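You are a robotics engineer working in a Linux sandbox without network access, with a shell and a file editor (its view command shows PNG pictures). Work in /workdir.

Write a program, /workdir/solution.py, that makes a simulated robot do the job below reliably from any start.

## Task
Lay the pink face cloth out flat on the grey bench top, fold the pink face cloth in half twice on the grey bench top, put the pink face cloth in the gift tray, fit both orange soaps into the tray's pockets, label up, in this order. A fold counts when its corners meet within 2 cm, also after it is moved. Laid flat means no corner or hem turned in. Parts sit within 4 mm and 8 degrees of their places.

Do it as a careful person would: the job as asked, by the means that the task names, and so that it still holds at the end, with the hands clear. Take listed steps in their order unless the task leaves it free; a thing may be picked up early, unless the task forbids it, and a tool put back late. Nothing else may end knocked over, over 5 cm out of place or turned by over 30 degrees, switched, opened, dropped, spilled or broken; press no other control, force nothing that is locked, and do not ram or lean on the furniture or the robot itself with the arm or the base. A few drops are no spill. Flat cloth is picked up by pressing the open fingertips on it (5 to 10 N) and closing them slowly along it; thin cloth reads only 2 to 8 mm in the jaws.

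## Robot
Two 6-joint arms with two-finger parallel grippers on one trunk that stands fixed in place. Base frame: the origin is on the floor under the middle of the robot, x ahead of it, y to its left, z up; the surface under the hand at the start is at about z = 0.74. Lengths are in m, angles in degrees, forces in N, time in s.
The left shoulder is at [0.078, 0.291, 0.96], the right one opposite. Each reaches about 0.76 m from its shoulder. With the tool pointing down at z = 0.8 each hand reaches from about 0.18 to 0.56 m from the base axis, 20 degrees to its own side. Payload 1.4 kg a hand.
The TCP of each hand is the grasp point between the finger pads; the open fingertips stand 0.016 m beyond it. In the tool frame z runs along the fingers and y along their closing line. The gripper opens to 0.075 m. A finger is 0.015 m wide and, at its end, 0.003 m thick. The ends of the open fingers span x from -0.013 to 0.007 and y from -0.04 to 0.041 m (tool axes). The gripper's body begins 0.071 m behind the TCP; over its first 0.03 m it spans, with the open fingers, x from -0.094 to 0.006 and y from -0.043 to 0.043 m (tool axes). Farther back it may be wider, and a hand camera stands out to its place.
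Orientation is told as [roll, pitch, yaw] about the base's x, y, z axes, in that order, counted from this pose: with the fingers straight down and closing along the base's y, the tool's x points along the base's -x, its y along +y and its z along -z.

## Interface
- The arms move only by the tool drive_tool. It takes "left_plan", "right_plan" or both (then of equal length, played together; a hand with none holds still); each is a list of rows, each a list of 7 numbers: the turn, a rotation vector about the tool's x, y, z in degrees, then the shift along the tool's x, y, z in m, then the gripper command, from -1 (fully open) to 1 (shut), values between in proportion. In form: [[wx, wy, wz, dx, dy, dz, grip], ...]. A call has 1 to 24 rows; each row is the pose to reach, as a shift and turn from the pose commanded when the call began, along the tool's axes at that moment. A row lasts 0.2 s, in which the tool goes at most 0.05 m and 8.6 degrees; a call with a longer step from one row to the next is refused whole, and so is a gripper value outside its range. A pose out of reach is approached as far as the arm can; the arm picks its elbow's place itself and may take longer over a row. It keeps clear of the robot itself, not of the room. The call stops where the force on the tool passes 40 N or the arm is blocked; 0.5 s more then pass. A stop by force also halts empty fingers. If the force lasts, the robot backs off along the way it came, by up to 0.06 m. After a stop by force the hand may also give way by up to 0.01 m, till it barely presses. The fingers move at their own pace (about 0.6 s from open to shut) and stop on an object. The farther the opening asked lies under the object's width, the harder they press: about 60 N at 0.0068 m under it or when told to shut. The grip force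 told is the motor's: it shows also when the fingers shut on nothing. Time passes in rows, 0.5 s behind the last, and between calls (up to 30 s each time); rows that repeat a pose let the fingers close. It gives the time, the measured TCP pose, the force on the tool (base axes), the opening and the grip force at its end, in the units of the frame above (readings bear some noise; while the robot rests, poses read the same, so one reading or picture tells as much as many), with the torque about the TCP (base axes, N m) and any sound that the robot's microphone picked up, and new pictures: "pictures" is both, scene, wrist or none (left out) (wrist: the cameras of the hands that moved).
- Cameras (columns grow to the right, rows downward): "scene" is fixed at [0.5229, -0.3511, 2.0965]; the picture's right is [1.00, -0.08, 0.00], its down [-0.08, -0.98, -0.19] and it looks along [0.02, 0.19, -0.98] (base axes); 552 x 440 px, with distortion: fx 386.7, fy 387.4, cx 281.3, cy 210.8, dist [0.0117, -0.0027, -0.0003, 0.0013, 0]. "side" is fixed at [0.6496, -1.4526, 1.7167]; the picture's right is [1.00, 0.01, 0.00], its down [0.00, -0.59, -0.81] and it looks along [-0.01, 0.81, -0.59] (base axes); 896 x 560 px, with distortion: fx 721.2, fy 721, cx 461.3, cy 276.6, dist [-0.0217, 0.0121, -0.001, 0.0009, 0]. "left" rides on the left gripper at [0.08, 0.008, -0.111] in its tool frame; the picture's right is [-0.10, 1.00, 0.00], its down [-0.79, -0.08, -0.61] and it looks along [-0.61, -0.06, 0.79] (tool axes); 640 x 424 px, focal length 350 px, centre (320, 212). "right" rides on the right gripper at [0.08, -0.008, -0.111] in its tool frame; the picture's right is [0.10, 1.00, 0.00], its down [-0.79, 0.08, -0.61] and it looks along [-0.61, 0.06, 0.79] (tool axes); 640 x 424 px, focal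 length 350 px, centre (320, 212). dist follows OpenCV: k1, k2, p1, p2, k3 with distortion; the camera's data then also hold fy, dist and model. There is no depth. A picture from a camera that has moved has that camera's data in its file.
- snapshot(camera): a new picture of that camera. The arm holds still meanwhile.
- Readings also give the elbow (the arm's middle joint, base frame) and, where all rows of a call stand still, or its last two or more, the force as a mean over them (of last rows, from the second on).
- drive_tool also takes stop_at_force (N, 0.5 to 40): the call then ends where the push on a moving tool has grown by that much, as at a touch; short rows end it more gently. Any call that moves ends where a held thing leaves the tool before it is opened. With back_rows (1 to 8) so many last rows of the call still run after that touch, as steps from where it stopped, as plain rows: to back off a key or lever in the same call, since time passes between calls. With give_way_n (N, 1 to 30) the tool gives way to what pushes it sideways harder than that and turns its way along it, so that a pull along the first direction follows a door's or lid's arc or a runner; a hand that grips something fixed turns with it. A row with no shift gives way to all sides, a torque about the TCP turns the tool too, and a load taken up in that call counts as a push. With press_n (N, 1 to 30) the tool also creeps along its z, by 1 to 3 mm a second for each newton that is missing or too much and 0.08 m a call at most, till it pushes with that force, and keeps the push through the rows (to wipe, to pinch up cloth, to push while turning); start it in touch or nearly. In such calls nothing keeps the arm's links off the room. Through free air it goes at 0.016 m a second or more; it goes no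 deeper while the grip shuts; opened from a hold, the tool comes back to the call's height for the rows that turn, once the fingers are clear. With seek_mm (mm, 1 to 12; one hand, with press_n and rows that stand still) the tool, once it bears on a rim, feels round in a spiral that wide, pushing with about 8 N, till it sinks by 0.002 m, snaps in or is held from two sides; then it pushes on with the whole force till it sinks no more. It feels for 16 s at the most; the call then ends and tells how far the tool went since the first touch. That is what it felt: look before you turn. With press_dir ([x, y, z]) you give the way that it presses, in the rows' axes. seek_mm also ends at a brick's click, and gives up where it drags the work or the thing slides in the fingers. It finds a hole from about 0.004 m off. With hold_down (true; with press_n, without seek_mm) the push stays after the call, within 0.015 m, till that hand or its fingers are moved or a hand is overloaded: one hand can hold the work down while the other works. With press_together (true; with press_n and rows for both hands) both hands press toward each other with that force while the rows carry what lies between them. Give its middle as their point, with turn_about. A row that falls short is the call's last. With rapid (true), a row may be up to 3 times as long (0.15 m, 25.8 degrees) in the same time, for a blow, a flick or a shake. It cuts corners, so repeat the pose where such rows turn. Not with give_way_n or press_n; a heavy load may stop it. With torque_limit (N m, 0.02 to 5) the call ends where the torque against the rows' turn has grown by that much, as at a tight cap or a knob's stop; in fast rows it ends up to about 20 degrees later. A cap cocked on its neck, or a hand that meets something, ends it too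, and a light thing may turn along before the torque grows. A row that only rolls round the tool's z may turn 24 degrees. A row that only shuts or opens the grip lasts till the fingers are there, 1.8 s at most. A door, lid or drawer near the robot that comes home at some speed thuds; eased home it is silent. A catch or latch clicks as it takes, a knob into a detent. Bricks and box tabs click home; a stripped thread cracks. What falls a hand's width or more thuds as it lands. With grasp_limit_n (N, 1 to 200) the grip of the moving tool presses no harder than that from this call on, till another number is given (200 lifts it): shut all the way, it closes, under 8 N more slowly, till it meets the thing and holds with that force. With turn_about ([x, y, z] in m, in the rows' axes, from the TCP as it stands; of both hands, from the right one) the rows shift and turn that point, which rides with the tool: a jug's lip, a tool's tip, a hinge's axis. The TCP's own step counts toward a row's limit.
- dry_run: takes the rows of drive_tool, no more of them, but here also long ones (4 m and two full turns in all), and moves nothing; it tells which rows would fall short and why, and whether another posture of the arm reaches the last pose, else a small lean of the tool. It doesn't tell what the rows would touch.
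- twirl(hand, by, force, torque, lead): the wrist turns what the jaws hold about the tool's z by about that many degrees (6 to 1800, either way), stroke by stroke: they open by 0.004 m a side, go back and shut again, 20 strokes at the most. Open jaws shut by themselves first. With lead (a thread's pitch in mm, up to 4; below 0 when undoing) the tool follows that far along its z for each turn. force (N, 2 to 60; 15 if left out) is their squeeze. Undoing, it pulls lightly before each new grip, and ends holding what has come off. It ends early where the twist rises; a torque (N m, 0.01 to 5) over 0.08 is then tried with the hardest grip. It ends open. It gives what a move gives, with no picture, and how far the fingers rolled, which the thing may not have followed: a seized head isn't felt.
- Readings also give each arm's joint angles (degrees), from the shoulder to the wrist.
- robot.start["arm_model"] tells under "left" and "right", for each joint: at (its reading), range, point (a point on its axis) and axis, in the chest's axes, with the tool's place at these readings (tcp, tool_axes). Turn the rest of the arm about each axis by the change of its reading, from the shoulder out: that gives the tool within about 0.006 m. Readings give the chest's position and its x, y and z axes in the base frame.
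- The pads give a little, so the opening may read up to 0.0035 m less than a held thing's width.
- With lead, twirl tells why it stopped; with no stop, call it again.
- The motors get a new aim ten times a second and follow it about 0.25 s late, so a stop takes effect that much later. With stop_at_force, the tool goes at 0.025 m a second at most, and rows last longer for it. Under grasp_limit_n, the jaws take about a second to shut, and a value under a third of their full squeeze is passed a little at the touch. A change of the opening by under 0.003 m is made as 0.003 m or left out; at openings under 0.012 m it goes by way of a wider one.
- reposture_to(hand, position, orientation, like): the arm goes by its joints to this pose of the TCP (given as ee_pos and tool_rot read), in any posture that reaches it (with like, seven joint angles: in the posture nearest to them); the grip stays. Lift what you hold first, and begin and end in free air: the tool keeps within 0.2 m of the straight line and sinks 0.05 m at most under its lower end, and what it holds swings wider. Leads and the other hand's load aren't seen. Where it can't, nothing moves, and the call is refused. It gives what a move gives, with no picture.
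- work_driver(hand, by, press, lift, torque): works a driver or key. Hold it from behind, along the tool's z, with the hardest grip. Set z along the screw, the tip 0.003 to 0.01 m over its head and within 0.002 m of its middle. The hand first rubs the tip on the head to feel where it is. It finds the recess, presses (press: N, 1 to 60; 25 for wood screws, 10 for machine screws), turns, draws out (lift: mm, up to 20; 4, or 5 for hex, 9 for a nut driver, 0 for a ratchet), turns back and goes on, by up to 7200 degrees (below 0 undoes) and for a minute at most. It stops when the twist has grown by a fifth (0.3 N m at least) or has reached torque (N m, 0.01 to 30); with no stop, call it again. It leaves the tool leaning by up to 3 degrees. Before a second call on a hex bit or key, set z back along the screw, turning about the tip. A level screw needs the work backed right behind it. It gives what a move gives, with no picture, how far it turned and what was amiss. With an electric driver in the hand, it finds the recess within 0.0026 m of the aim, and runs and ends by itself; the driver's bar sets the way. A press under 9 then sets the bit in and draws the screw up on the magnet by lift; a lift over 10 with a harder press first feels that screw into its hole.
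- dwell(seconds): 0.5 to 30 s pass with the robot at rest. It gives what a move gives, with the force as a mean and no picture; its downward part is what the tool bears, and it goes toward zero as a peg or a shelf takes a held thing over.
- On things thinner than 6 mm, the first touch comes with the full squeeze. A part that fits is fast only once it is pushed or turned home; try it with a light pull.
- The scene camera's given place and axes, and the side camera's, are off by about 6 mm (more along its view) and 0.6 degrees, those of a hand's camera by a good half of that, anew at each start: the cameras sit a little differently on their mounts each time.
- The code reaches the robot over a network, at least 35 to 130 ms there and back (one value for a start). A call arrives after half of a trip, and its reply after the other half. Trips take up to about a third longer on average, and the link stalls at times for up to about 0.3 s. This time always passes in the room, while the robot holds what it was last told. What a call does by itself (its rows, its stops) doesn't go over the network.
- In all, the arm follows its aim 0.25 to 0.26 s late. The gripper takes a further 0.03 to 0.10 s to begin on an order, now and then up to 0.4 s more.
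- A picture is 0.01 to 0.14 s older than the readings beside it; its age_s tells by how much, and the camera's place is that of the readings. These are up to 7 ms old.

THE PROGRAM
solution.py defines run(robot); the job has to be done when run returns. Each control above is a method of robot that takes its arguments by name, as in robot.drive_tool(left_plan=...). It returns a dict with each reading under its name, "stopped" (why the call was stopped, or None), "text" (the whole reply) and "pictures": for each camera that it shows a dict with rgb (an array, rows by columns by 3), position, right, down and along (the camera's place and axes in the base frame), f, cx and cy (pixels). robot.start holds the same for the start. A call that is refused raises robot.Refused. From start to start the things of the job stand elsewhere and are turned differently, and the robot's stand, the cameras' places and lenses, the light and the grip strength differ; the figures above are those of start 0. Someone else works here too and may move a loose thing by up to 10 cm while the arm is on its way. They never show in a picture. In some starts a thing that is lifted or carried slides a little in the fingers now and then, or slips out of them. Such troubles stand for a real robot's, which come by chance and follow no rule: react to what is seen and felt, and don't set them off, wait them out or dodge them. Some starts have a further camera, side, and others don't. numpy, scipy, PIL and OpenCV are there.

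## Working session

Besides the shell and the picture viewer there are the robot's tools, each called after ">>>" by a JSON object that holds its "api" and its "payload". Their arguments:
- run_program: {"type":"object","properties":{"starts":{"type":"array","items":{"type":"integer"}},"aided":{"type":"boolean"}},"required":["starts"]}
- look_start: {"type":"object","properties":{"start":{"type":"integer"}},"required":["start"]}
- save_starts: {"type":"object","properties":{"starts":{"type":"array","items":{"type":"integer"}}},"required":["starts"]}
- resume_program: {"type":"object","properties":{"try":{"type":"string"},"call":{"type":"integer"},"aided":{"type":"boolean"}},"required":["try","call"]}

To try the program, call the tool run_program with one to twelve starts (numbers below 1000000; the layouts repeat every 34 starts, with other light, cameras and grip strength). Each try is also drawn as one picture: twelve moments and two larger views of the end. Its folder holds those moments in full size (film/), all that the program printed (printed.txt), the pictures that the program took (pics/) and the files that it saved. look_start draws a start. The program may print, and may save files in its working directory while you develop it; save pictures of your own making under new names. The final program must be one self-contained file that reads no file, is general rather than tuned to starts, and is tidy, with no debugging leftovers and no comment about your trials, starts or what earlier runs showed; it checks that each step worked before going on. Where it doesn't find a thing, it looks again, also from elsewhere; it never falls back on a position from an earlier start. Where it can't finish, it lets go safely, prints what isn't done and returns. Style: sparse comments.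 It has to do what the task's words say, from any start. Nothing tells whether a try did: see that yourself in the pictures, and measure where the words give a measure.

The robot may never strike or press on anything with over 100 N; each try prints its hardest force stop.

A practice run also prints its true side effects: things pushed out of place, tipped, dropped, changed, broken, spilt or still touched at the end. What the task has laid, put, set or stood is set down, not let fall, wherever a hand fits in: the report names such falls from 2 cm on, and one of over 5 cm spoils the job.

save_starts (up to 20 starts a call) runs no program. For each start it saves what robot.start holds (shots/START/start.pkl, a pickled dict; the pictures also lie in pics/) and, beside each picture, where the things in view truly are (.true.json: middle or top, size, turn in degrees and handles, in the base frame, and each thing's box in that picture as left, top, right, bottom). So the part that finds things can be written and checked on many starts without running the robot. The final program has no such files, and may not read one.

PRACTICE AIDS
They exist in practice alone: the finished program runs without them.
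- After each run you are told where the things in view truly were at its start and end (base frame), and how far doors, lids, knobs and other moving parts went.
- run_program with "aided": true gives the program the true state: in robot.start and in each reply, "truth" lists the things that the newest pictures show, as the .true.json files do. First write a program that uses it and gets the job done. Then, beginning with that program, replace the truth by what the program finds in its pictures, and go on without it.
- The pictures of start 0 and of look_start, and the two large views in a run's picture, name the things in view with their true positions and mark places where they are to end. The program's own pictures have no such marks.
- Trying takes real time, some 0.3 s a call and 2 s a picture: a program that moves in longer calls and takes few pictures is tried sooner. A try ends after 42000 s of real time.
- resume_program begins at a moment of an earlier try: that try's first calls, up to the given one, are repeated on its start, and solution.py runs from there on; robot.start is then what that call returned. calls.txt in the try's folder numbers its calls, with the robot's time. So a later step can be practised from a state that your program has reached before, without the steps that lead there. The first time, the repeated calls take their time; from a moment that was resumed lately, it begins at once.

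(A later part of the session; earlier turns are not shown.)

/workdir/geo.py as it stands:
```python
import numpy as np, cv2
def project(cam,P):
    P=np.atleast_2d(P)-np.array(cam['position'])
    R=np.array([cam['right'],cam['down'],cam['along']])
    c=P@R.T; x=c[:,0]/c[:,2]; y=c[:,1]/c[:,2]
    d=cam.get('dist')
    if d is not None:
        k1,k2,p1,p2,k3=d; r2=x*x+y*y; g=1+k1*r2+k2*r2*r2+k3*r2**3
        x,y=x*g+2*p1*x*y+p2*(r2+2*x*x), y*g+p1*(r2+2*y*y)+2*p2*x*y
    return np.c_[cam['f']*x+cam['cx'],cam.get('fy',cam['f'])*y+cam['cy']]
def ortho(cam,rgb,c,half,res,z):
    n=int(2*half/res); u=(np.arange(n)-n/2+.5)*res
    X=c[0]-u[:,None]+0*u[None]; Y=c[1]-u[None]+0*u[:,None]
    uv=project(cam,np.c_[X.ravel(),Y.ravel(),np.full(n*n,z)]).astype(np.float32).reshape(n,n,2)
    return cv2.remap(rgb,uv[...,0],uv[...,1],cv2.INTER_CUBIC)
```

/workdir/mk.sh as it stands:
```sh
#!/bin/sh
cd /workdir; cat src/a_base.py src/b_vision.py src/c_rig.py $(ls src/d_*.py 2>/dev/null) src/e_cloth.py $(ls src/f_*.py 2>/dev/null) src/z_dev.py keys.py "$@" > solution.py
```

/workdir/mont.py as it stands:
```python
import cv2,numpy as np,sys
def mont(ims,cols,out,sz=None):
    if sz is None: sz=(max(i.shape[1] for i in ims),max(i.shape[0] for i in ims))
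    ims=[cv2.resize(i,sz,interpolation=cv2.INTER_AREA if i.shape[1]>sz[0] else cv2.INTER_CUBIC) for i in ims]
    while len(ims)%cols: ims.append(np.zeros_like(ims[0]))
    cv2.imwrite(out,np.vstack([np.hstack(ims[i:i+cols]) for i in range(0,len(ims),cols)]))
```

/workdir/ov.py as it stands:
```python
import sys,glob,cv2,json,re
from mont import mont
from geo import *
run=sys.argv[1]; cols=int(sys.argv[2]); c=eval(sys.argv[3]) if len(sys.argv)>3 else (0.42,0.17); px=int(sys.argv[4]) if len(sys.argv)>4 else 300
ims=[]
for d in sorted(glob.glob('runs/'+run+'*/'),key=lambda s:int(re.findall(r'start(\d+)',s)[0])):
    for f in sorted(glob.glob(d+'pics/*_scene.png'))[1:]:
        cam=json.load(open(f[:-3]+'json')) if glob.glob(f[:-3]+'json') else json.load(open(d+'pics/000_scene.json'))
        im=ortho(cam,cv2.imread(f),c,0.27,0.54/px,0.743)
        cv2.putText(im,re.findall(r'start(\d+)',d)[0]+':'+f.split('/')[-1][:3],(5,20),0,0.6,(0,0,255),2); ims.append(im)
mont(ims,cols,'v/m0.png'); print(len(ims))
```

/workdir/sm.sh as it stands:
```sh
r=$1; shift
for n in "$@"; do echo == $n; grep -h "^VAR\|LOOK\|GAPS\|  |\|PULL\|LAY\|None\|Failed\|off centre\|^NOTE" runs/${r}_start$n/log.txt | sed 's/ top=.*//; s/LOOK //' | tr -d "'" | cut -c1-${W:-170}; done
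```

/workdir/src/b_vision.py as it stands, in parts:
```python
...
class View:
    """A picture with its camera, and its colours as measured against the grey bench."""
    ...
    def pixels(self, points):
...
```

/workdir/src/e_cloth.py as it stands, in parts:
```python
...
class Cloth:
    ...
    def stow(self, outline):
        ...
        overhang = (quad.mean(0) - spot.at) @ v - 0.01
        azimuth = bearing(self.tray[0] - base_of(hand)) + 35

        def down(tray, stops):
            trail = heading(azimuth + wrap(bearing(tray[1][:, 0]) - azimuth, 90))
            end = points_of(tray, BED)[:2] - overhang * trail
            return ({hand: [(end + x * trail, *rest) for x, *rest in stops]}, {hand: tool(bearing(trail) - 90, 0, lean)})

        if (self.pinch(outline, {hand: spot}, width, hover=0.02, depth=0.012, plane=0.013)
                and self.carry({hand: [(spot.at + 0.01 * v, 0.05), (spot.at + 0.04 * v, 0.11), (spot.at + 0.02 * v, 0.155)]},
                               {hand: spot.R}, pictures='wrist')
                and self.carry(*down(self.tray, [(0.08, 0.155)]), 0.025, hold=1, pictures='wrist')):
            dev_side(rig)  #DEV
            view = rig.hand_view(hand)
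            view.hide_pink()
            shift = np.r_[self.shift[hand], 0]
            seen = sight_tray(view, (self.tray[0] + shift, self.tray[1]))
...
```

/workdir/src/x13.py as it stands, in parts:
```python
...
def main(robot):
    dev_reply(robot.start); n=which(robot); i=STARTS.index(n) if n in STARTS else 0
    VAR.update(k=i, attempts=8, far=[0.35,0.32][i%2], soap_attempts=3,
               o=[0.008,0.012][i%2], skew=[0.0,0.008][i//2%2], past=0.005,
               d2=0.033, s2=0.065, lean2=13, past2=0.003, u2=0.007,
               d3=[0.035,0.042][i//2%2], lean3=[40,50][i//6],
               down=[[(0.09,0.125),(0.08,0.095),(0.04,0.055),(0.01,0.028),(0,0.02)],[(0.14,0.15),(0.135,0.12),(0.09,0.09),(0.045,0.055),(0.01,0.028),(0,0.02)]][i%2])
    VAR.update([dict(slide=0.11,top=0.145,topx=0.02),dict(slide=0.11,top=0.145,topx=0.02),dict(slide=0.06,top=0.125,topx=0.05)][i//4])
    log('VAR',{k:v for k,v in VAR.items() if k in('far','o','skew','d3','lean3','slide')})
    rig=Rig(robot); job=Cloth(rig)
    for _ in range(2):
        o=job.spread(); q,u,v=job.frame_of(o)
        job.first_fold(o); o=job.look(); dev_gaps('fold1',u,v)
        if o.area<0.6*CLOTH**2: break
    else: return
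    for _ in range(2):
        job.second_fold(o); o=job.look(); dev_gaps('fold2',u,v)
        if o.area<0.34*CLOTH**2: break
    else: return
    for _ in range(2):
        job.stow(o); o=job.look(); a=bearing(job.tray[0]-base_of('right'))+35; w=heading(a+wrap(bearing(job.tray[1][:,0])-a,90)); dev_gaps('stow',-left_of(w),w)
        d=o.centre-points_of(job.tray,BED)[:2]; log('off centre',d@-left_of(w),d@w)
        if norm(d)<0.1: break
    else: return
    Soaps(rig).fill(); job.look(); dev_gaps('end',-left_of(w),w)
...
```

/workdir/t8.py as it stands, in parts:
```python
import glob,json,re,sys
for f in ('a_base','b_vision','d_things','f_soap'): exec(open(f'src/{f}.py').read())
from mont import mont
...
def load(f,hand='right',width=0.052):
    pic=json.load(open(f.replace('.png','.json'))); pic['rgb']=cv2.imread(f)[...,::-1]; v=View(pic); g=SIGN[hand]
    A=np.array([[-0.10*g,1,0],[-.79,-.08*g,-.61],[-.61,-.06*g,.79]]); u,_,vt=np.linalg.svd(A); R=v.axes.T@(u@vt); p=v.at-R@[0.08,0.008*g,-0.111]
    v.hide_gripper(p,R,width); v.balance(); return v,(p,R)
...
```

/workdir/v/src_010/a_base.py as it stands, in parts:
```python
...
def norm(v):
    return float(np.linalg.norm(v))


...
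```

```bash
cd /workdir && sed -i 's/hover=0.02, depth=0.012, plane=0.013/hover=0.02, depth=0.006, plane=0.013/' src/e_cloth.py && sed -i 's/(0,0.02)\]/(0,0.017)]/g' src/x13.py && ./mk.sh src/x13.py && python3 fake.py 9 && grep -c EXC log.txt
```

```text
9 184.00000000000009
1
```

>>> {"api": "run_program", "payload": {"starts": [2,3,12,19,22,26,5,9,10,8,4,33], "aided": true}}

```text
start 2: the program ran to its end; ended at 297 s after 163 calls; force stops 0; side effects: none; picture: runs/013_start2/film.png
truly, at the start (base frame, m): pink face cloth middle [0.692, 0.328, 0.758], its own corners [[0.685, 0.354, 0.743], [0.561, 0.329, 0.745], [0.607, 0.318, 0.764], [0.762, 0.249, 0.743]], 36% lying open; grey bench top top [0.595, -0.13, 0.74], turned -90.0 degrees; gift tray top [0.57, -0.204, 0.745], turned 169.0 degrees; wooden gift tray middle [0.54, -0.198, 0.756], turned 169.0 degrees; lemongrass guest soap middle [0.282, -0.236, 0.754], turned -97.0 degrees; lemongrass guest soap middle [0.273, -0.313, 0.754], turned -97.0 degrees; white soap tray middle [0.277, -0.274, 0.744], turned -97.0 degrees
truly, at the end (base frame, m): pink face cloth middle [0.379, 0.125, 0.746], its own corners [[0.395, 0.263, 0.749], [0.47, 0.255, 0.748], [0.465, -0.012, 0.744], [0.412, 0.009, 0.764]], 62% lying open; grey bench top top [0.595, -0.13, 0.74], turned -90.0 degrees; gift tray top [0.57, -0.204, 0.745], turned 169.0 degrees; wooden gift tray middle [0.54, -0.198, 0.756], turned 169.0 degrees; lemongrass guest soap middle [0.282, -0.236, 0.754], turned -97.0 degrees; lemongrass guest soap middle [0.273, -0.313, 0.754], turned -97.0 degrees; white soap tray middle [0.277, -0.274, 0.744], turned -97.0 degrees

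start 3: the program ran to its end; ended at 94 s after 64 calls; force stops 0; side effects: none; picture: runs/013_start3/film.png
truly, at the start (base frame, m): pink face cloth middle [0.609, 0.209, 0.757], its own corners [[0.583, 0.229, 0.743], [0.484, 0.196, 0.745], [0.522, 0.184, 0.76], [0.68, 0.132, 0.744]], 36% lying open; grey bench top top [0.545, -0.18, 0.74], turned -90.0 degrees; gift tray top [0.497, -0.19, 0.745], turned -136.0 degrees; wooden gift tray middle [0.475, -0.211, 0.756], turned -136.0 degrees; lemongrass guest soap middle [0.235, -0.256, 0.754], turned -84.0 degrees; lemongrass guest soap middle [0.244, -0.333, 0.754], turned -84.0 degrees; white soap tray middle [0.24, -0.295, 0.744], turned -84.0 degrees
truly, at the end (base frame, m): pink face cloth middle [0.435, 0.169, 0.745], its own corners [[0.564, 0.273, 0.768], [0.572, 0.054, 0.744], [0.31, 0.035, 0.746], [0.317, 0.199, 0.752]], 83% lying open; grey bench top top [0.545, -0.18, 0.74], turned -90.0 degrees; gift tray top [0.497, -0.19, 0.745], turned -136.0 degrees; wooden gift tray middle [0.475, -0.211, 0.756], turned -136.0 degrees; lemongrass guest soap middle [0.235, -0.256, 0.754], turned -84.0 degrees; lemongrass guest soap middle [0.244, -0.333, 0.754], turned -84.0 degrees; white soap tray middle [0.24, -0.295, 0.744], turned -84.0 degrees

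start 12: the program ran to its end; ended at 60 s after 44 calls; force stops 0; side effects: none; picture: runs/013_start12/film.png
truly, at the start (base frame, m): pink face cloth middle [0.586, 0.335, 0.757], its own corners [[0.568, 0.353, 0.743], [0.461, 0.325, 0.745], [0.501, 0.309, 0.765], [0.659, 0.258, 0.744]], 37% lying open; grey bench top top [0.545, -0.08, 0.74], turned -90.0 degrees; gift tray top [0.424, -0.212, 0.745], turned -77.0 degrees; wooden gift tray middle [0.431, -0.242, 0.756], turned -77.0 degrees; lemongrass guest soap middle [0.242, -0.153, 0.754], turned -98.0 degrees; lemongrass guest soap middle [0.231, -0.231, 0.754], turned -98.0 degrees; white soap tray middle [0.236, -0.192, 0.744], turned -98.0 degrees
truly, at the end (base frame, m): pink face cloth middle [0.457, 0.192, 0.746], its own corners [[0.399, 0.263, 0.743], [0.283, 0.145, 0.747], [0.502, 0.016, 0.744], [0.595, 0.181, 0.744]], 81% lying open; grey bench top top [0.545, -0.08, 0.74], turned -90.0 degrees; gift tray top [0.424, -0.212, 0.745], turned -77.0 degrees; wooden gift tray middle [0.431, -0.242, 0.756], turned -77.0 degrees; lemongrass guest soap middle [0.242, -0.153, 0.754], turned -98.0 degrees; lemongrass guest soap middle [0.231, -0.231, 0.754], turned -98.0 degrees; white soap tray middle [0.236, -0.192, 0.744], turned -98.0 degrees

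start 19: the program ran to its end; ended at 305 s after 184 calls; force stops 0; side effects: none; picture: runs/013_start19/film.png
truly, at the start (base frame, m): pink face cloth middle [0.591, 0.442, 0.758], its own corners [[0.572, 0.466, 0.743], [0.465, 0.441, 0.745], [0.5, 0.43, 0.762], [0.657, 0.361, 0.743]], 37% lying open; grey bench top top [0.595, -0.03, 0.74], turned -90.0 degrees; gift tray top [0.479, -0.28, 0.745], turned 72.0 degrees; wooden gift tray middle [0.488, -0.251, 0.756], turned 72.0 degrees; lemongrass guest soap middle [0.292, -0.131, 0.754], turned -100.0 degrees; lemongrass guest soap middle [0.278, -0.208, 0.754], turned -100.0 degrees; white soap tray middle [0.285, -0.17, 0.744], turned -100.0 degrees
truly, at the end (base frame, m): pink face cloth middle [0.405, 0.128, 0.746], its own corners [[0.525, 0.233, 0.743], [0.455, -0.025, 0.743], [0.407, -0.002, 0.751], [0.461, 0.253, 0.752]], 62% lying open; grey bench top top [0.595, -0.03, 0.74], turned -90.0 degrees; gift tray top [0.479, -0.28, 0.745], turned 72.0 degrees; wooden gift tray middle [0.488, -0.251, 0.756], turned 72.0 degrees; lemongrass guest soap middle [0.292, -0.131, 0.754], turned -100.0 degrees; lemongrass guest soap middle [0.278, -0.208, 0.754], turned -100.0 degrees; white soap tray middle [0.285, -0.17, 0.744], turned -100.0 degrees

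start 22: the program ran to its end; ended at 292 s after 157 calls; force stops 0; side effects: none; picture: runs/013_start22/film.png
truly, at the start (base frame, m): pink face cloth middle [0.577, 0.281, 0.757], its own corners [[0.554, 0.291, 0.743], [0.449, 0.281, 0.745], [0.486, 0.268, 0.76], [0.64, 0.197, 0.743]], 36% lying open; grey bench top top [0.545, -0.13, 0.74], turned -90.0 degrees; gift tray top [0.484, -0.338, 0.745], turned 144.0 degrees; wooden gift tray middle [0.459, -0.32, 0.756], turned 144.0 degrees; lemongrass guest soap middle [0.24, -0.231, 0.754], turned -90.0 degrees; lemongrass guest soap middle [0.24, -0.309, 0.754], turned -90.0 degrees; white soap tray middle [0.24, -0.27, 0.744], turned -90.0 degrees
truly, at the end (base frame, m): pink face cloth middle [0.399, 0.133, 0.743], its own corners [[0.537, 0.259, 0.743], [0.517, -0.008, 0.743], [0.256, 0.01, 0.743], [0.276, 0.272, 0.743]], 99% lying open; grey bench top top [0.545, -0.13, 0.74], turned -90.0 degrees; gift tray top [0.484, -0.338, 0.745], turned 144.0 degrees; wooden gift tray middle [0.459, -0.32, 0.756], turned 144.0 degrees; lemongrass guest soap middle [0.24, -0.231, 0.754], turned -90.0 degrees; lemongrass guest soap middle [0.24, -0.309, 0.754], turned -90.0 degrees; white soap tray middle [0.24, -0.27, 0.744], turned -90.0 degrees

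start 26: the program ran to its end; ended at 27 s after 20 calls; force stops 0; side effects: none; picture: runs/013_start26/film.png
truly, at the start (base frame, m): pink face cloth middle [0.571, 0.231, 0.758], its own corners [[0.551, 0.254, 0.743], [0.446, 0.227, 0.745], [0.48, 0.222, 0.762], [0.642, 0.149, 0.743]], 35% lying open; grey bench top top [0.545, -0.18, 0.74], turned -90.0 degrees; gift tray top [0.415, -0.39, 0.745], turned 76.0 degrees; wooden gift tray middle [0.422, -0.36, 0.756], turned 76.0 degrees; lemongrass guest soap middle [0.237, -0.279, 0.754], turned -95.0 degrees; lemongrass guest soap middle [0.231, -0.356, 0.754], turned -95.0 degrees; white soap tray middle [0.234, -0.317, 0.744], turned -95.0 degrees
truly, at the end (base frame, m): pink face cloth middle [0.436, 0.13, 0.753], its own corners [[0.424, 0.185, 0.743], [0.321, 0.021, 0.745], [0.362, 0.041, 0.759], [0.593, 0.154, 0.743]], 54% lying open; grey bench top top [0.545, -0.18, 0.74], turned -90.0 degrees; gift tray top [0.415, -0.39, 0.745], turned 76.0 degrees; wooden gift tray middle [0.422, -0.36, 0.756], turned 76.0 degrees; lemongrass guest soap middle [0.237, -0.279, 0.754], turned -95.0 degrees; lemongrass guest soap middle [0.231, -0.356, 0.754], turned -95.0 degrees; white soap tray middle [0.234, -0.317, 0.744], turned -95.0 degrees

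start 5: the program ran to its end; ended at 311 s after 202 calls; force stops 0; side effects: none; picture: runs/013_start5/film.png
truly, at the start (base frame, m): pink face cloth middle [0.594, 0.407, 0.757], its own corners [[0.586, 0.433, 0.743], [0.467, 0.4, 0.745], [0.505, 0.36, 0.759], [0.668, 0.336, 0.743]], 39% lying open; grey bench top top [0.595, -0.03, 0.74], turned -90.0 degrees; gift tray top [0.557, -0.186, 0.745], turned -109.0 degrees; wooden gift tray middle [0.547, -0.215, 0.756], turned -109.0 degrees; lemongrass guest soap middle [0.295, -0.103, 0.754], turned -91.0 degrees; lemongrass guest soap middle [0.294, -0.181, 0.754], turned -91.0 degrees; white soap tray middle [0.295, -0.142, 0.744], turned -91.0 degrees
truly, at the end (base frame, m): pink face cloth middle [0.396, 0.127, 0.746], its own corners [[0.425, 0.261, 0.754], [0.49, 0.254, 0.75], [0.472, -0.012, 0.746], [0.424, 0.004, 0.763]], 61% lying open; grey bench top top [0.595, -0.03, 0.74], turned -90.0 degrees; gift tray top [0.557, -0.186, 0.745], turned -109.0 degrees; wooden gift tray middle [0.547, -0.215, 0.756], turned -109.0 degrees; lemongrass guest soap middle [0.295, -0.103, 0.754], turned -91.0 degrees; lemongrass guest soap middle [0.294, -0.181, 0.754], turned -91.0 degrees; white soap tray middle [0.295, -0.142, 0.744], turned -91.0 degrees

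start 9: the program ran to its end; ended at 46 s after 35 calls; force stops 0; side effects: none; picture: runs/013_start9/film.png
truly, at the start (base frame, m): pink face cloth middle [0.583, 0.406, 0.758], its own corners [[0.58, 0.433, 0.743], [0.454, 0.407, 0.745], [0.494, 0.385, 0.762], [0.651, 0.328, 0.743]], 37% lying open; grey bench top top [0.595, -0.03, 0.74], turned -90.0 degrees; gift tray top [0.553, -0.059, 0.745], turned -146.0 degrees; wooden gift tray middle [0.527, -0.076, 0.756], turned -146.0 degrees; lemongrass guest soap middle [0.293, -0.106, 0.754], turned -103.0 degrees; lemongrass guest soap middle [0.276, -0.182, 0.754], turned -103.0 degrees; white soap tray middle [0.285, -0.144, 0.744], turned -103.0 degrees
truly, at the end (base frame, m): pink face cloth middle [0.459, 0.281, 0.747], its own corners [[0.44, 0.355, 0.743], [0.29, 0.231, 0.75], [0.51, 0.105, 0.751], [0.592, 0.27, 0.744]], 79% lying open; grey bench top top [0.595, -0.03, 0.74], turned -90.0 degrees; gift tray top [0.553, -0.059, 0.745], turned -146.0 degrees; wooden gift tray middle [0.527, -0.076, 0.756], turned -146.0 degrees; lemongrass guest soap middle [0.293, -0.106, 0.754], turned -103.0 degrees; lemongrass guest soap middle [0.276, -0.182, 0.754], turned -103.0 degrees; white soap tray middle [0.285, -0.144, 0.744], turned -103.0 degrees

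start 10: the program ran to its end; ended at 579 s after 302 calls; force stops 0; side effects: none; picture: runs/013_start10/film.png
truly, at the start (base frame, m): pink face cloth middle [0.613, 0.449, 0.758], its own corners [[0.604, 0.473, 0.743], [0.485, 0.457, 0.745], [0.521, 0.416, 0.761], [0.678, 0.367, 0.743]], 39% lying open; grey bench top top [0.595, -0.03, 0.74], turned -90.0 degrees; gift tray top [0.557, -0.184, 0.745], turned -140.0 degrees; wooden gift tray middle [0.534, -0.204, 0.756], turned -140.0 degrees; lemongrass guest soap middle [0.284, -0.128, 0.754], turned -98.0 degrees; lemongrass guest soap middle [0.274, -0.206, 0.754], turned -98.0 degrees; white soap tray middle [0.279, -0.167, 0.744], turned -98.0 degrees
truly, at the end (base frame, m): pink face cloth middle [0.407, 0.129, 0.745], its own corners [[0.342, 0.265, 0.752], [0.535, 0.251, 0.743], [0.514, -0.015, 0.744], [0.326, 0.016, 0.775]], 81% lying open; grey bench top top [0.595, -0.03, 0.74], turned -90.0 degrees; gift tray top [0.557, -0.184, 0.745], turned -140.0 degrees; wooden gift tray middle [0.534, -0.204, 0.756], turned -140.0 degrees; lemongrass guest soap middle [0.284, -0.128, 0.754], turned -98.0 degrees; lemongrass guest soap middle [0.274, -0.206, 0.754], turned -98.0 degrees; white soap tray middle [0.279, -0.167, 0.744], turned -98.0 degrees

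start 8: the program ran to its end; ended at 34 s after 21 calls; force stops 0; side effects: none; picture: runs/013_start8/film.png
truly, at the start (base frame, m): pink face cloth middle [0.598, 0.228, 0.756], its own corners [[0.598, 0.267, 0.743], [0.469, 0.212, 0.75], [0.531, 0.127, 0.745], [0.693, 0.175, 0.744]], 43% lying open; grey bench top top [0.545, -0.18, 0.74], turned -90.0 degrees; gift tray top [0.481, -0.342, 0.745], turned 159.0 degrees; wooden gift tray middle [0.452, -0.33, 0.756], turned 159.0 degrees; lemongrass guest soap middle [0.235, -0.284, 0.754], turned -98.0 degrees; lemongrass guest soap middle [0.224, -0.362, 0.754], turned -98.0 degrees; white soap tray middle [0.23, -0.323, 0.744], turned -98.0 degrees
truly, at the end (base frame, m): pink face cloth middle [0.485, 0.128, 0.747], its own corners [[0.45, 0.177, 0.743], [0.351, 0.005, 0.749], [0.605, 0.002, 0.743], [0.613, 0.19, 0.743]], 76% lying open; grey bench top top [0.545, -0.18, 0.74], turned -90.0 degrees; gift tray top [0.481, -0.342, 0.745], turned 159.0 degrees; wooden gift tray middle [0.452, -0.33, 0.756], turned 159.0 degrees; lemongrass guest soap middle [0.235, -0.284, 0.754], turned -98.0 degrees; lemongrass guest soap middle [0.224, -0.362, 0.754], turned -98.0 degrees; white soap tray middle [0.23, -0.323, 0.744], turned -98.0 degrees

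start 4: the program ran to its end; ended at 296 s after 196 calls; force stops 0; side effects: none; picture: runs/013_start4/film.png
truly, at the start (base frame, m): pink face cloth middle [0.625, 0.208, 0.755], its own corners [[0.624, 0.242, 0.742], [0.502, 0.247, 0.746], [0.527, 0.112, 0.743], [0.686, 0.118, 0.743]], 48% lying open; grey bench top top [0.545, -0.18, 0.74], turned -90.0 degrees; gift tray top [0.438, -0.208, 0.745], turned -79.0 degrees; wooden gift tray middle [0.444, -0.238, 0.756], turned -79.0 degrees; lemongrass guest soap middle [0.237, -0.267, 0.754], turned -87.0 degrees; lemongrass guest soap middle [0.241, -0.345, 0.754], turned -87.0 degrees; white soap tray middle [0.239, -0.306, 0.744], turned -87.0 degrees
truly, at the end (base frame, m): pink face cloth middle [0.468, -0.196, 0.76], its own corners [[0.546, -0.258, 0.782], [0.529, -0.208, 0.777], [0.524, -0.236, 0.759], [0.517, -0.268, 0.76]], 28% lying open; grey bench top top [0.545, -0.18, 0.74], turned -90.0 degrees; gift tray top [0.437, -0.208, 0.745], turned -79.0 degrees; wooden gift tray middle [0.444, -0.238, 0.756], turned -79.0 degrees; lemongrass guest soap middle [0.419, -0.344, 0.771], turned -169.0 degrees; lemongrass guest soap middle [0.509, -0.327, 0.771], turned -168.0 degrees; white soap tray middle [0.239, -0.306, 0.744], turned -87.0 degrees

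start 33: the program ran to its end; ended at 31 s after 20 calls; force stops 0; side effects: none; picture: runs/013_start33/film.png
truly, at the start (base frame, m): pink face cloth middle [0.558, 0.271, 0.756], its own corners [[0.548, 0.295, 0.743], [0.43, 0.263, 0.745], [0.481, 0.191, 0.752], [0.643, 0.202, 0.743]], 40% lying open; grey bench top top [0.545, -0.13, 0.74], turned -90.0 degrees; gift tray top [0.461, -0.246, 0.745], turned -119.0 degrees; wooden gift tray middle [0.445, -0.273, 0.756], turned -119.0 degrees; lemongrass guest soap middle [0.232, -0.236, 0.754], turned -103.0 degrees; lemongrass guest soap middle [0.214, -0.312, 0.754], turned -103.0 degrees; white soap tray middle [0.223, -0.274, 0.744], turned -103.0 degrees
truly, at the end (base frame, m): pink face cloth middle [0.453, 0.149, 0.747], its own corners [[0.403, 0.185, 0.743], [0.322, 0.02, 0.747], [0.58, 0.029, 0.743], [0.577, 0.21, 0.743]], 75% lying open; grey bench top top [0.545, -0.13, 0.74], turned -90.0 degrees; gift tray top [0.461, -0.246, 0.745], turned -119.0 degrees; wooden gift tray middle [0.445, -0.273, 0.756], turned -119.0 degrees; lemongrass guest soap middle [0.232, -0.236, 0.754], turned -103.0 degrees; lemongrass guest soap middle [0.214, -0.312, 0.754], turned -103.0 degrees; white soap tray middle [0.223, -0.274, 0.744], turned -103.0 degrees
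```

```bash
cd /workdir; grep -A8 EXC log.txt | tail -9; for n in 3 12 26 9 8 33 22; do echo == $n; grep -A12 EXC runs/013_start$n/log.txt | tail -5; done; W=150 sh sm.sh 013 2 19 22 5 10 4 3 | grep -v "^PULL\|^LAY"
```

```text
  | EXC Traceback (most recent call last):
  File "<string>", line 1556, in run
  File "<string>", line 1541, in main
  File "<string>", line 1174, in spread
Failed: the cloth does not lie flat

== 3
    o=job.spread(); q,u,v=job.frame_of(o)
  File "solution.py", line 1171, in spread
    raise Failed('no corner of the cloth is within reach')
<run_path>.Failed: no corner of the cloth is within reach

== 12
    o=job.spread(); q,u,v=job.frame_of(o)
  File "solution.py", line 1171, in spread
    raise Failed('no corner of the cloth is within reach')
<run_path>.Failed: no corner of the cloth is within reach

== 26
    o=job.spread(); q,u,v=job.frame_of(o)
  File "solution.py", line 1171, in spread
    raise Failed('no corner of the cloth is within reach')
<run_path>.Failed: no corner of the cloth is within reach

== 9
    o=job.spread(); q,u,v=job.frame_of(o)
  File "solution.py", line 1171, in spread
    raise Failed('no corner of the cloth is within reach')
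<run_path>.Failed: no corner of the cloth is within reach

== 8
    o=job.spread(); q,u,v=job.frame_of(o)
  File "solution.py", line 1171, in spread
    raise Failed('no corner of the cloth is within reach')
<run_path>.Failed: no corner of the cloth is within reach

== 33
    o=job.spread(); q,u,v=job.frame_of(o)
  File "solution.py", line 1171, in spread
    raise Failed('no corner of the cloth is within reach')
<run_path>.Failed: no corner of the cloth is within reach

== 22
    o=job.spread(); q,u,v=job.frame_of(o)
  File "solution.py", line 1174, in spread
    raise Failed('the cloth does not lie flat')
<run_path>.Failed: the cloth does not lie flat

== 2
VAR {far: 0.35, o: 0.008, skew: 0.0, d3: 0.035, lean3: 40, slide: 0.11}
t=3/7 area=0.37 angles=[100, 123, 97, 106] open=0.36
t=27/138 area=0.77 angles=[95, 95, 128, 82] open=0.77
t=57/310 area=0.81 angles=[89, 101, 109, 86] open=0.82
t=97/546 area=0.97 angles=[97, 102, 91, 92] open=0.97
  sight left None [-19. -21.] 0.47
  sight right None [-18.  -3.] 0.31
  sight left None [-19. -21.] 0.48
  sight right None [-18.  -3.] 0.42
t=127/752 area=0.71 angles=[95, 101, 110, 104, 101] open=0.71
GAPS fold1 1-0:[-152, 79] 2-3:[-43, 63] 0-3:[88, 249] 1-2:[-21, 264] z [9, 13, 11, 3] max 334
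t=127/753 area=0.71 angles=[95, 101, 110, 104, 101] open=0.71
t=173/1143 area=0.69 angles=[96, 97, 111, 96, 108] open=0.69
  | [stopped in row 6 (right hand): the held thing left the tool; the commanded pose is now the measured one]
t=218/1525 area=0.68 angles=[94, 98, 94, 96] open=0.68
t=265/1849 area=0.99 angles=[96, 97, 91, 94] open=1.0
  sight left None [-21. -22.] 0.54
  sight right None [-16.  -3.] 0.45
  sight left None [-21. -22.] 0.52
  sight right None [-16.  -3.] 0.35
t=297/2015 area=0.62 angles=[99, 97, 86, 99] open=0.62
GAPS fold1 1-0:[74, -13] 2-3:[51, -25] 0-3:[5, 255] 1-2:[28, 266] z [9, 8, 4, 24] max 284
== 19
VAR {far: 0.32, o: 0.012, skew: 0.008, d3: 0.042, lean3: 40, slide: 0.11}
t=3/9 area=0.37 angles=[104, 139, 119, 96, 120] open=0.37
t=24/150 area=0.75 angles=[97, 93, 138, 97] open=0.74
t=45/258 area=0.86 angles=[96, 97, 93, 85] open=0.84
t=74/400 area=0.80 angles=[97, 97, 95, 61] open=0.8
t=118/722 area=0.89 angles=[93, 97, 83, 85] open=0.88
t=151/925 area=0.99 angles=[93, 95, 83, 98] open=0.97
  sight left None [1. 0.] 0.58
  sight right None [2. 2.] 0.5
  sight left None [1. 0.] 0.47
  sight right None [2. 2.] 0.36
t=184/1156 area=0.62 angles=[96, 98, 87, 89] open=0.61
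GAPS fold1 1-0:[-8, -262] 2-3:[-13, -269] 0-3:[-62, 6] 1-2:[-57, 13] z [9, 9, 4, 3] max 279
t=184/1156 area=0.62 angles=[96, 98, 87, 89] open=0.61
t=222/1483 area=0.61 angles=[95, 94, 82, 91] open=0.6
t=273/1783 area=1.01 angles=[96, 97, 95, 93] open=0.99
  sight left None [ 3. -2.] 0.64
  sight right None [-1.  4.] 0.65
  sight left None [ 3. -2.] 0.51
  sight right None [-1.  4.] 0.36
t=305/1959 area=0.63 angles=[96, 95, 94, 94] open=0.62
GAPS fold1 1-0:[-18, -267] 2-3:[-3, -261] 0-3:[67, -5] 1-2:[52, -12] z [3, 3, 11, 12] max 278
== 22
VAR {far: 0.35, o: 0.008, skew: 0.0, d3: 0.035, lean3: 40, slide: 0.11}
t=4/8 area=0.36 angles=[99, 112, 97, 119] open=0.36
t=26/149 area=0.60 angles=[108, 138, 95, 92] open=0.6
t=48/261 area=0.78 angles=[93, 103, 108, 89] open=0.79
t=85/531 area=0.90 angles=[94, 90, 105, 108] open=0.9
t=132/805 area=0.83 angles=[94, 110, 89, 97] open=0.83
t=174/1170 area=0.85 angles=[95, 110, 79, 90] open=0.85
t=216/1528 area=0.81 angles=[96, 108, 70, 97] open=0.81
t=261/1920 area=0.81 angles=[96, 106, 69, 96] open=0.81
  | EXC Traceback (most recent call last):
    raise Failed(the cloth does not lie flat)
<run_path>.Failed: the cloth does not lie flat
== 5
VAR {far: 0.35, o: 0.008, skew: 0.008, d3: 0.042, lean3: 50, slide: 0.11}
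t=3/9 area=0.41 angles=[106, 128, 99] open=0.39
t=23/132 area=0.81 angles=[94, 100, 135, 92] open=0.78
t=48/231 area=0.82 angles=[97, 103, 134, 96] open=0.79
t=72/340 area=0.83 angles=[106, 136, 96, 94] open=0.81
t=108/582 area=1.00 angles=[96, 98, 89, 91] open=0.98
  sight left None [-11.  14.] 0.54
  sight right None [-8. -2.] 0.43
  sight left None [-11.  14.] 0.36
  sight right None [-8. -2.] 0.33
t=139/764 area=0.63 angles=[95, 99, 94, 97] open=0.62
GAPS fold1 1-0:[-78, 13] 2-3:[-48, 15] 0-3:[33, 266] 1-2:[3, 264] z [3, 17, 13, 3] max 283
t=139/764 area=0.63 angles=[95, 99, 94, 97] open=0.62
t=175/1011 area=0.66 angles=[95, 98, 141, 85, 101] open=0.65
  | [stopped in row 8 (right hand): the held thing left the tool; the commanded pose is now the measured one]
t=208/1301 area=0.70 angles=[100, 98, 92, 98] open=0.68
  | [stopped in row 5 (left hand): the held thing left the tool; the commanded pose is now the measured one]
t=243/1567 area=0.68 angles=[96, 98, 66, 100] open=0.67
t=279/1765 area=1.01 angles=[96, 96, 92, 92] open=0.99
  sight left None [-10.  17.] 0.8
  sight right None [-9. -1.] 0.56
  sight left None [-10.  17.] 0.37
  sight right None [-9. -1.] 0.38
t=311/1935 area=0.61 angles=[97, 94, 90, 97] open=0.61
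GAPS fold1 1-0:[64, -13] 2-3:[47, -20] 0-3:[22, 256] 1-2:[40, 263] z [14, 10, 6, 23] max 277
== 10
VAR {far: 0.35, o: 0.008, skew: 0.0, d3: 0.035, lean3: 50, slide: 0.06}
t=3/9 area=0.39 angles=[104, 119, 97] open=0.39
t=26/131 area=0.80 angles=[97, 97, 87] open=0.79
t=51/247 area=0.87 angles=[95, 107, 92, 88] open=0.86
t=88/500 area=0.88 angles=[95, 93, 85, 86] open=0.88
t=121/731 area=0.87 angles=[97, 91, 86, 77] open=0.87
t=171/1006 area=0.74 angles=[93, 98, 87, 138] open=0.72
t=212/1298 area=1.02 angles=[94, 96, 92, 91] open=1.0
  sight left None [ -4. -11.] 0.82
  sight right None [-6. -4.] 0.88
  sight left None [ -4. -11.] 0.53
  sight right None [-6. -4.] 0.45
t=243/1476 area=0.63 angles=[96, 97, 92, 92] open=0.62
GAPS fold1 1-0:[-58, 2] 2-3:[-62, 4] 0-3:[10, 267] 1-2:[15, 265] z [3, 9, 12, 4] max 274
t=243/1477 area=0.63 angles=[96, 97, 92, 92] open=0.62
t=283/1777 area=0.62 angles=[96, 99, 86, 90] open=0.6
  | [stopped in row 8 (right hand): the held thing left the tool; the commanded pose is now the measured one]
t=327/2013 area=0.85 angles=[98, 96, 97, 112] open=0.83
t=373/2235 area=0.86 angles=[98, 93, 77, 104] open=0.85
t=422/2483 area=0.85 angles=[98, 94, 102, 105] open=0.83
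t=464/2791 area=0.83 angles=[96, 94, 81, 90] open=0.82
t=502/3003 area=0.83 angles=[100, 97, 78, 92] open=0.82
t=545/3291 area=0.85 angles=[97, 98, 81, 91] open=0.83
  | EXC Traceback (most recent call last):
    raise Failed(the cloth does not lie flat)
<run_path>.Failed: the cloth does not lie flat
== 4
VAR {far: 0.35, o: 0.008, skew: 0.008, d3: 0.042, lean3: 50, slide: 0.06}
t=4/11 area=0.49 angles=[109, 128, 98, 96] open=0.48
t=27/118 area=0.75 angles=[93, 123, 80, 95] open=0.74
t=72/421 area=0.97 angles=[99, 97, 84, 85] open=0.98
  sight left None [-4.  5.] 0.74
  sight right None [-6. -2.] 0.88
  sight left None [-4.  5.] 0.47
  sight right None [-6. -2.] 0.38
t=106/652 area=0.60 angles=[97, 95, 90, 99] open=0.6
GAPS fold1 1-0:[-59, 10] 2-3:[-37, 11] 0-3:[17, 268] 1-2:[-5, 267] z [3, 13, 16, 3] max 282
t=137/828 area=0.32 angles=[90, 109, 114, 109] open=0.33
GAPS fold2 1-0:[-58, 10] 2-3:[-41, 24] 0-3:[-7, 14] 1-2:[-24, 0] z [3, 6, 11, 12] max 70
t=173/1051 area=0.28 angles=[103, 88, 99, 90] open=0.28
GAPS stow 1-0:[-52, -7] 2-3:[-31, 13] 0-3:[-4, 30] 1-2:[-25, 10] z [42, 37, 19, 20] max 61
off centre -0.0005513246932025978 0.033720751802137766
t=296/1470 area=0.28 angles=[106, 86, 99, 89] open=0.28
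GAPS end 1-0:[-52, -7] 2-3:[-30, 13] 0-3:[-4, 30] 1-2:[-26, 10] z [42, 37, 19, 20] max 61
== 3
VAR {far: 0.32, o: 0.012, skew: 0.0, d3: 0.035, lean3: 40, slide: 0.11}
t=4/11 area=0.37 angles=[98, 110, 97, 108] open=0.36
t=26/144 area=0.79 angles=[96, 97, 137, 93] open=0.78
t=48/274 area=0.79 angles=[93, 102, 101, 96] open=0.78
t=94/646 area=0.84 angles=[97, 80, 103, 97] open=0.83
  | EXC Traceback (most recent call last):
    raise Failed(no corner of the cloth is within reach)
<run_path>.Failed: no corner of the cloth is within reach
```

```bash
cd /workdir && python3 ov.py 013 11 "(0.42,0.14)" 175; grep -h "LAY\|PULL" runs/013_start{22,10,3}/log.txt | tr -d "'" | sed 's/array//g' | tr '\n' ';'; grep -A22 FOLD1 runs/013_start19/log.txt | head -24 | cut -c1-150;
```

```text
78
PULL left [0.457 0.283] [0.31  0.135];PULL left [0.312 0.139] [0.32  0.015];LAY [([0.55, 0.26]), ([0.57, 0.04])];LAY [([0.55, 0.24]), ([ 0.5 , -0.01])];LAY [([0.31, 0.26]), ([0.31, 0.01])];LAY [([0.32, 0.27]), ([0.31, 0.02])];LAY [([0.3 , 0.26]), ([0.31, 0.01])];LAY [([0.55, 0.23]), ([ 0.5 , -0.03])];PULL left [0.496 0.462] [0.31  0.255];PULL left [0.554 0.208] [0.42  0.005];LAY [([0.26, 0.22]), ([0.41, 0.01])];LAY [([0.3 , 0.27]), ([0.31, 0.01])];LAY [([0.53, 0.27]), ([0.54, 0.01])];LAY [([0.52, 0.21]), ([ 0.45, -0.05])];LAY [([0.41, 0.26]), ([0.34, 0.  ])];LAY [([0.47, 0.27]), ([0.48, 0.01])];LAY [([0.52, 0.27]), ([0.52, 0.01])];LAY [([0.55, 0.22]), ([ 0.49, -0.04])];LAY [([0.31, 0.26]), ([0.31, 0.01])];LAY [([0.31, 0.26]), ([0.32, 0.01])];LAY [([0.31, 0.26]), ([0.31, 0.01])];LAY [([0.31, 0.26]), ([0.31, 0.01])];PULL left [0.487 0.198] [0.32  0.015];PULL left [0.383 0.201] [0.31  0.255];LAY [([0.54, 0.25]), ([0.53, 0.04])];FOLD1
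  sight left [2. 0.] [ 0. -2.] 0.98
  sight right [-1. -2.] [3. 5.] 0.98
  sight left [-1.  2.] [ 2. -2.] 0.98
  sight right [ 0. -1.] [2. 3.] 0.98
  touch   t=161 l p=[0.305 0.25  0.761] e=[-2.8 -1.6  1.2] rot=[  6.  -2. -88.] F=[ 1. -1.  4.] w=0.0415 ff=0.1
  touch   t=161 r p=[0.313 0.023 0.761] e=[-3.1  1.9  1.7] rot=[ -6. -10.  92.] F=[-0. -0.  6.] w=0.0415 ff=0.1
  pinch1  t=164 l p=[0.32  0.252 0.756] e=[-8.7 -0.2  0.1] rot=[  5.  -2. -88.] F=[-7. -1. 11.] w=0.0033 ff=54.4
  pinch1  t=164 r p=[0.326 0.023 0.759] e=[-11.2   1.2   3.4] rot=[ -5. -10.  92.] F=[-7. -4. 11.] w=0.0039 ff=9.9
  regrip  t=166 r p=[0.333 0.023 0.759] e=[-4.6  1.6  3.4] rot=[ -6. -10.  92.] F=[-5. -3. 10.] w=0.0037 ff=13.2
  regrip  t=168 r p=[0.337 0.024 0.759] e=[-0.3  2.1  3.4] rot=[ -7. -10.  92.] F=[-4. -4.  8.] w=0.0029 ff=53.6
  carry   t=171 l p=[0.385 0.266 0.81 ] e=[ 0.3 -5.3 -0.9] rot=[  0.  -5. -89.] F=[-7. -0.  2.] w=0.0033 ff=54.3
  carry   t=171 r p=[0.411 0.036 0.812] e=[0.4 3.8 0.7] rot=[ 0. -5. 91.] F=[-10.  -9.  -1.] w=0.0027 ff=54.2
  sight left None [1. 0.] 0.58
  sight right None [2. 2.] 0.5
  carry   t=173 l p=[0.404 0.266 0.786] e=[ 0.5 -5.  -0.1] rot=[  0.  -3. -89.] F=[-6.  2.  2.] w=0.0033 ff=54.0
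  carry   t=173 r p=[0.428 0.037 0.787] e=[-0.4  4.1  1.1] rot=[-2. -4. 91.] F=[-11.  -8.   0.] w=0.0027 ff=54.2
  sight left None [1. 0.] 0.47
  sight right None [2. 2.] 0.36
  carry   t=174 l p=[0.428 0.268 0.768] e=[ 3.2 -3.4  1.3] rot=[  1.  -3. -89.] F=[-7. -0.  2.] w=0.0033 ff=54.2
  carry   t=174 r p=[0.449 0.038 0.772] e=[-0.6  4.8  5.3] rot=[-3. -5. 91.] F=[-11.  -9.   2.] w=0.0027 ff=54.2
  placed  t=176 l p=[0.427 0.269 0.768] e=[ 2.3 -2.3  0.8] rot=[  0.  -3. -88.] F=[ 7. -3. -3.] w=0.0033 ff=53.7
  placed  t=176 r p=[0.449 0.036 0.767] e=[-0.5  2.1  0.6] rot=[-3. -5. 91.] F=[-9. -5.  4.] w=0.0027 ff=53.9
--
```

View /workdir/v/m0.png

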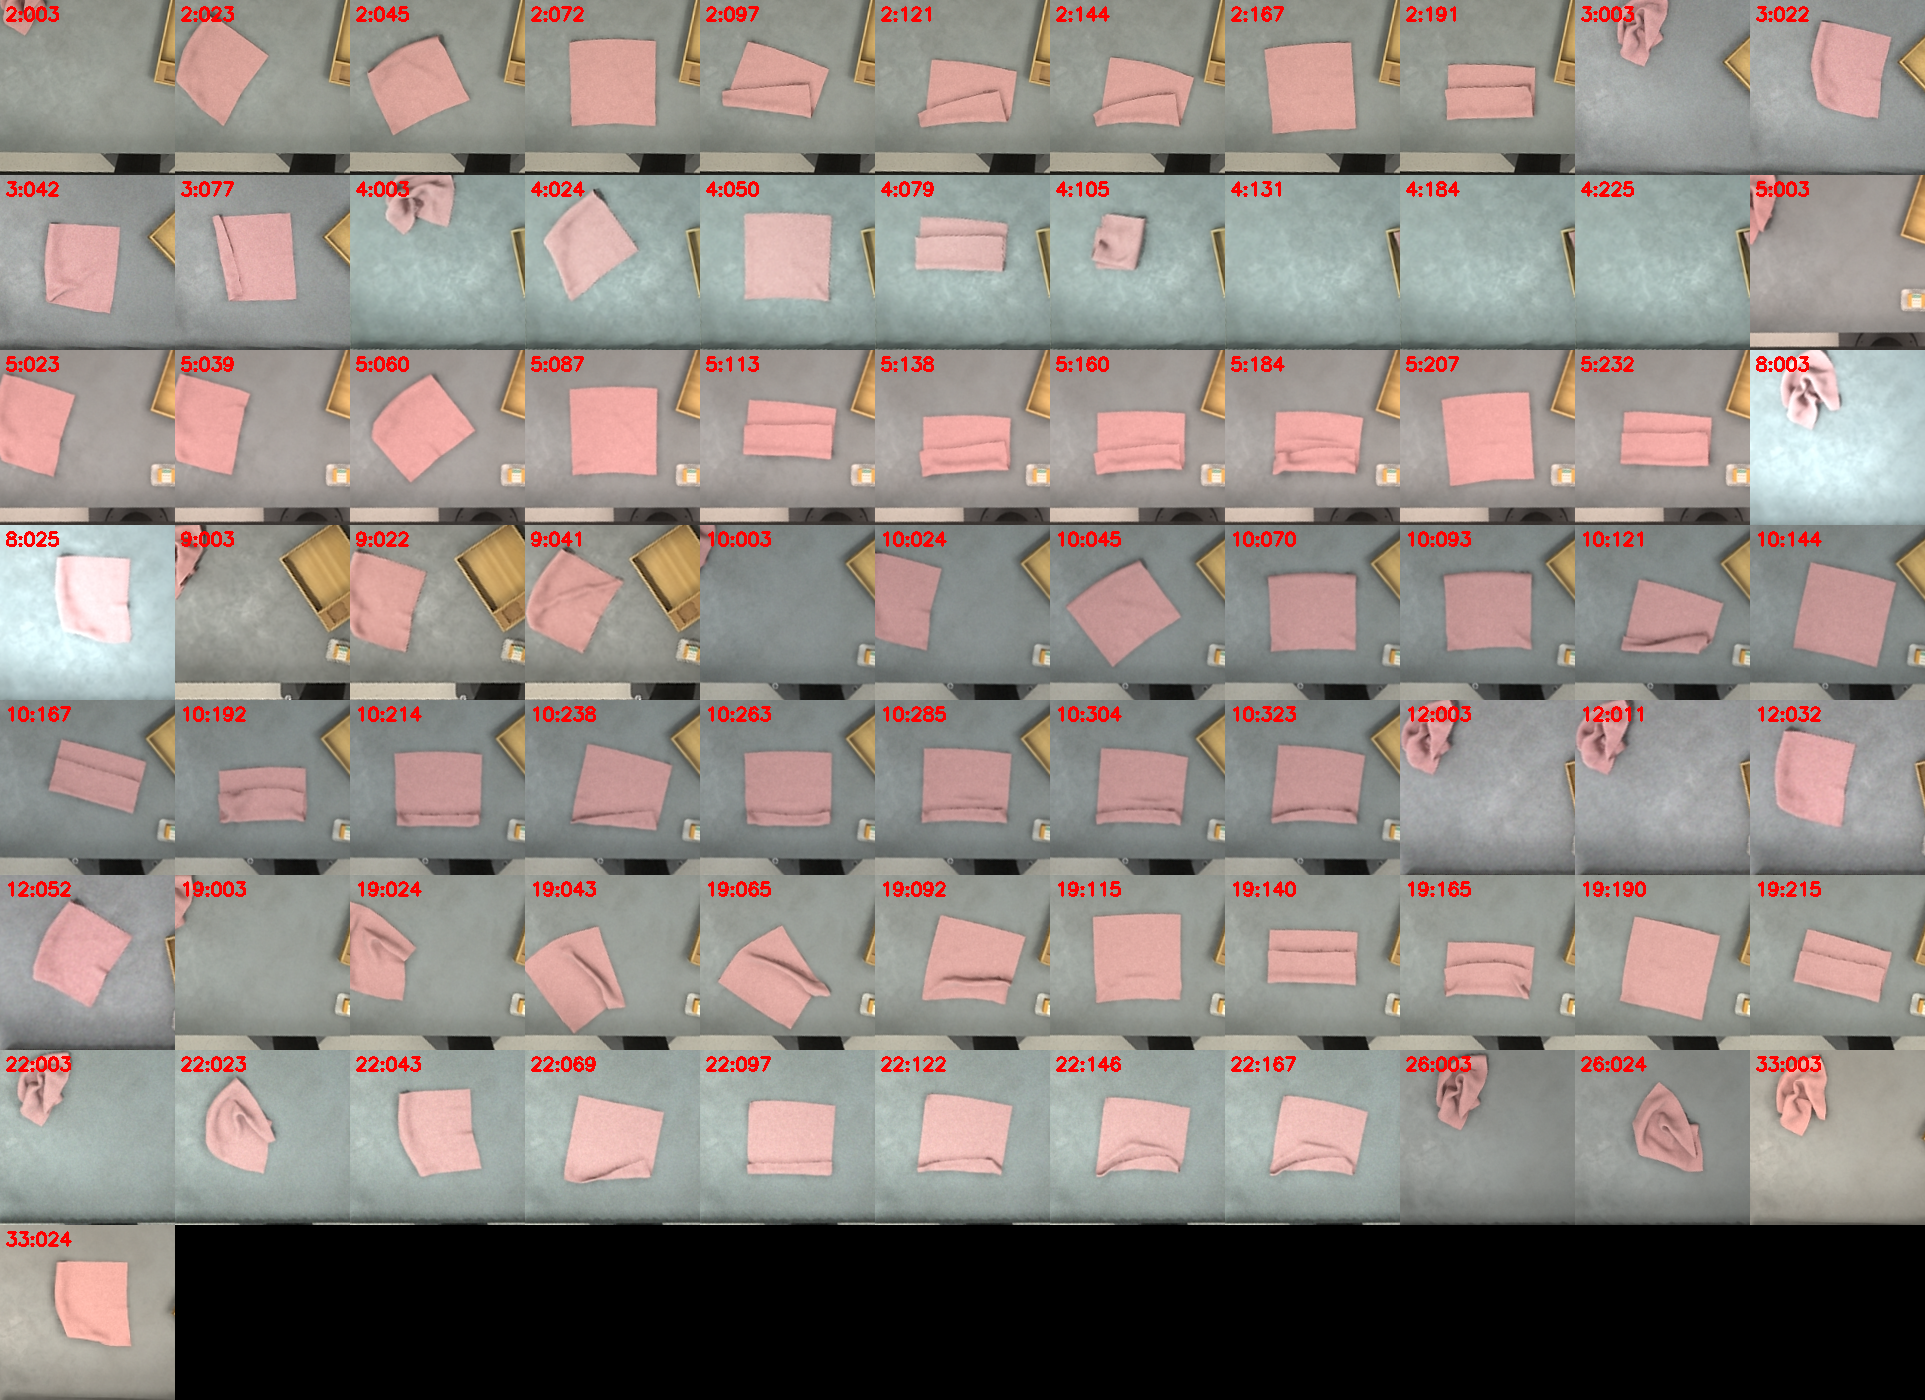

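```bash
cd /workdir && ls runs/013_start*/pics/*_side.png | grep -v 000_ | tr '\n' ' ' | sed 's/runs.013_start//g; s/.pics./:/g; s/_side.png//g'; cat > sv.py <<'EOF'
import sys,glob,cv2,json,re,numpy as np
from mont import mont
for f in ('a_base','b_vision'): exec(open(f'src/{f}.py').read())
run=sys.argv[1]; c=eval(sys.argv[2]); r=float(sys.argv[3]); ims=[]
for a in sys.argv[4:]:
    n,k=a.split(':')
    for f in sorted(glob.glob(f'runs/{run}_start{n}/pics/{k}*_side.png')):
        if '000_' in f: continue
        cam=json.load(open(f'runs/{run}_start{n}/pics/000_side.json')); im=cv2.imread(f); cam['rgb']=im; v=View(cam)
        u=v.pixels(np.array(c)); s=r*cam['f']/norm(v.at-c); M=np.array([[150/s,0,150-150/s*u[0]],[0,150/s,150-150/s*u[1]]])
        im=cv2.warpAffine(im,M,(300,300),flags=cv2.INTER_CUBIC); cv2.putText(im,n+':'+f.split('/')[-1][:3],(5,20),0,0.6,(0,0,255),2); ims.append(im)
mont(ims,6,'v/m0.png'); print(len(ims))
EOF
python3 sv.py 013 "(0.62,0.13,0.88)" 0.25 10: 22: 19: 2: 3: 4: 5:
```

```text
10:061 10:084 10:110 10:135 10:184 10:205 10:229 10:253 10:278 10:297 10:316 10:335 19:083 19:106 19:157 19:181 2:063 2:112 2:136 2:158 22:060 22:087 22:114 22:138 22:159 22:181 3:068 4:041 4:120 4:124 5:078 5:130 5:152 5:177 5:198 35
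```

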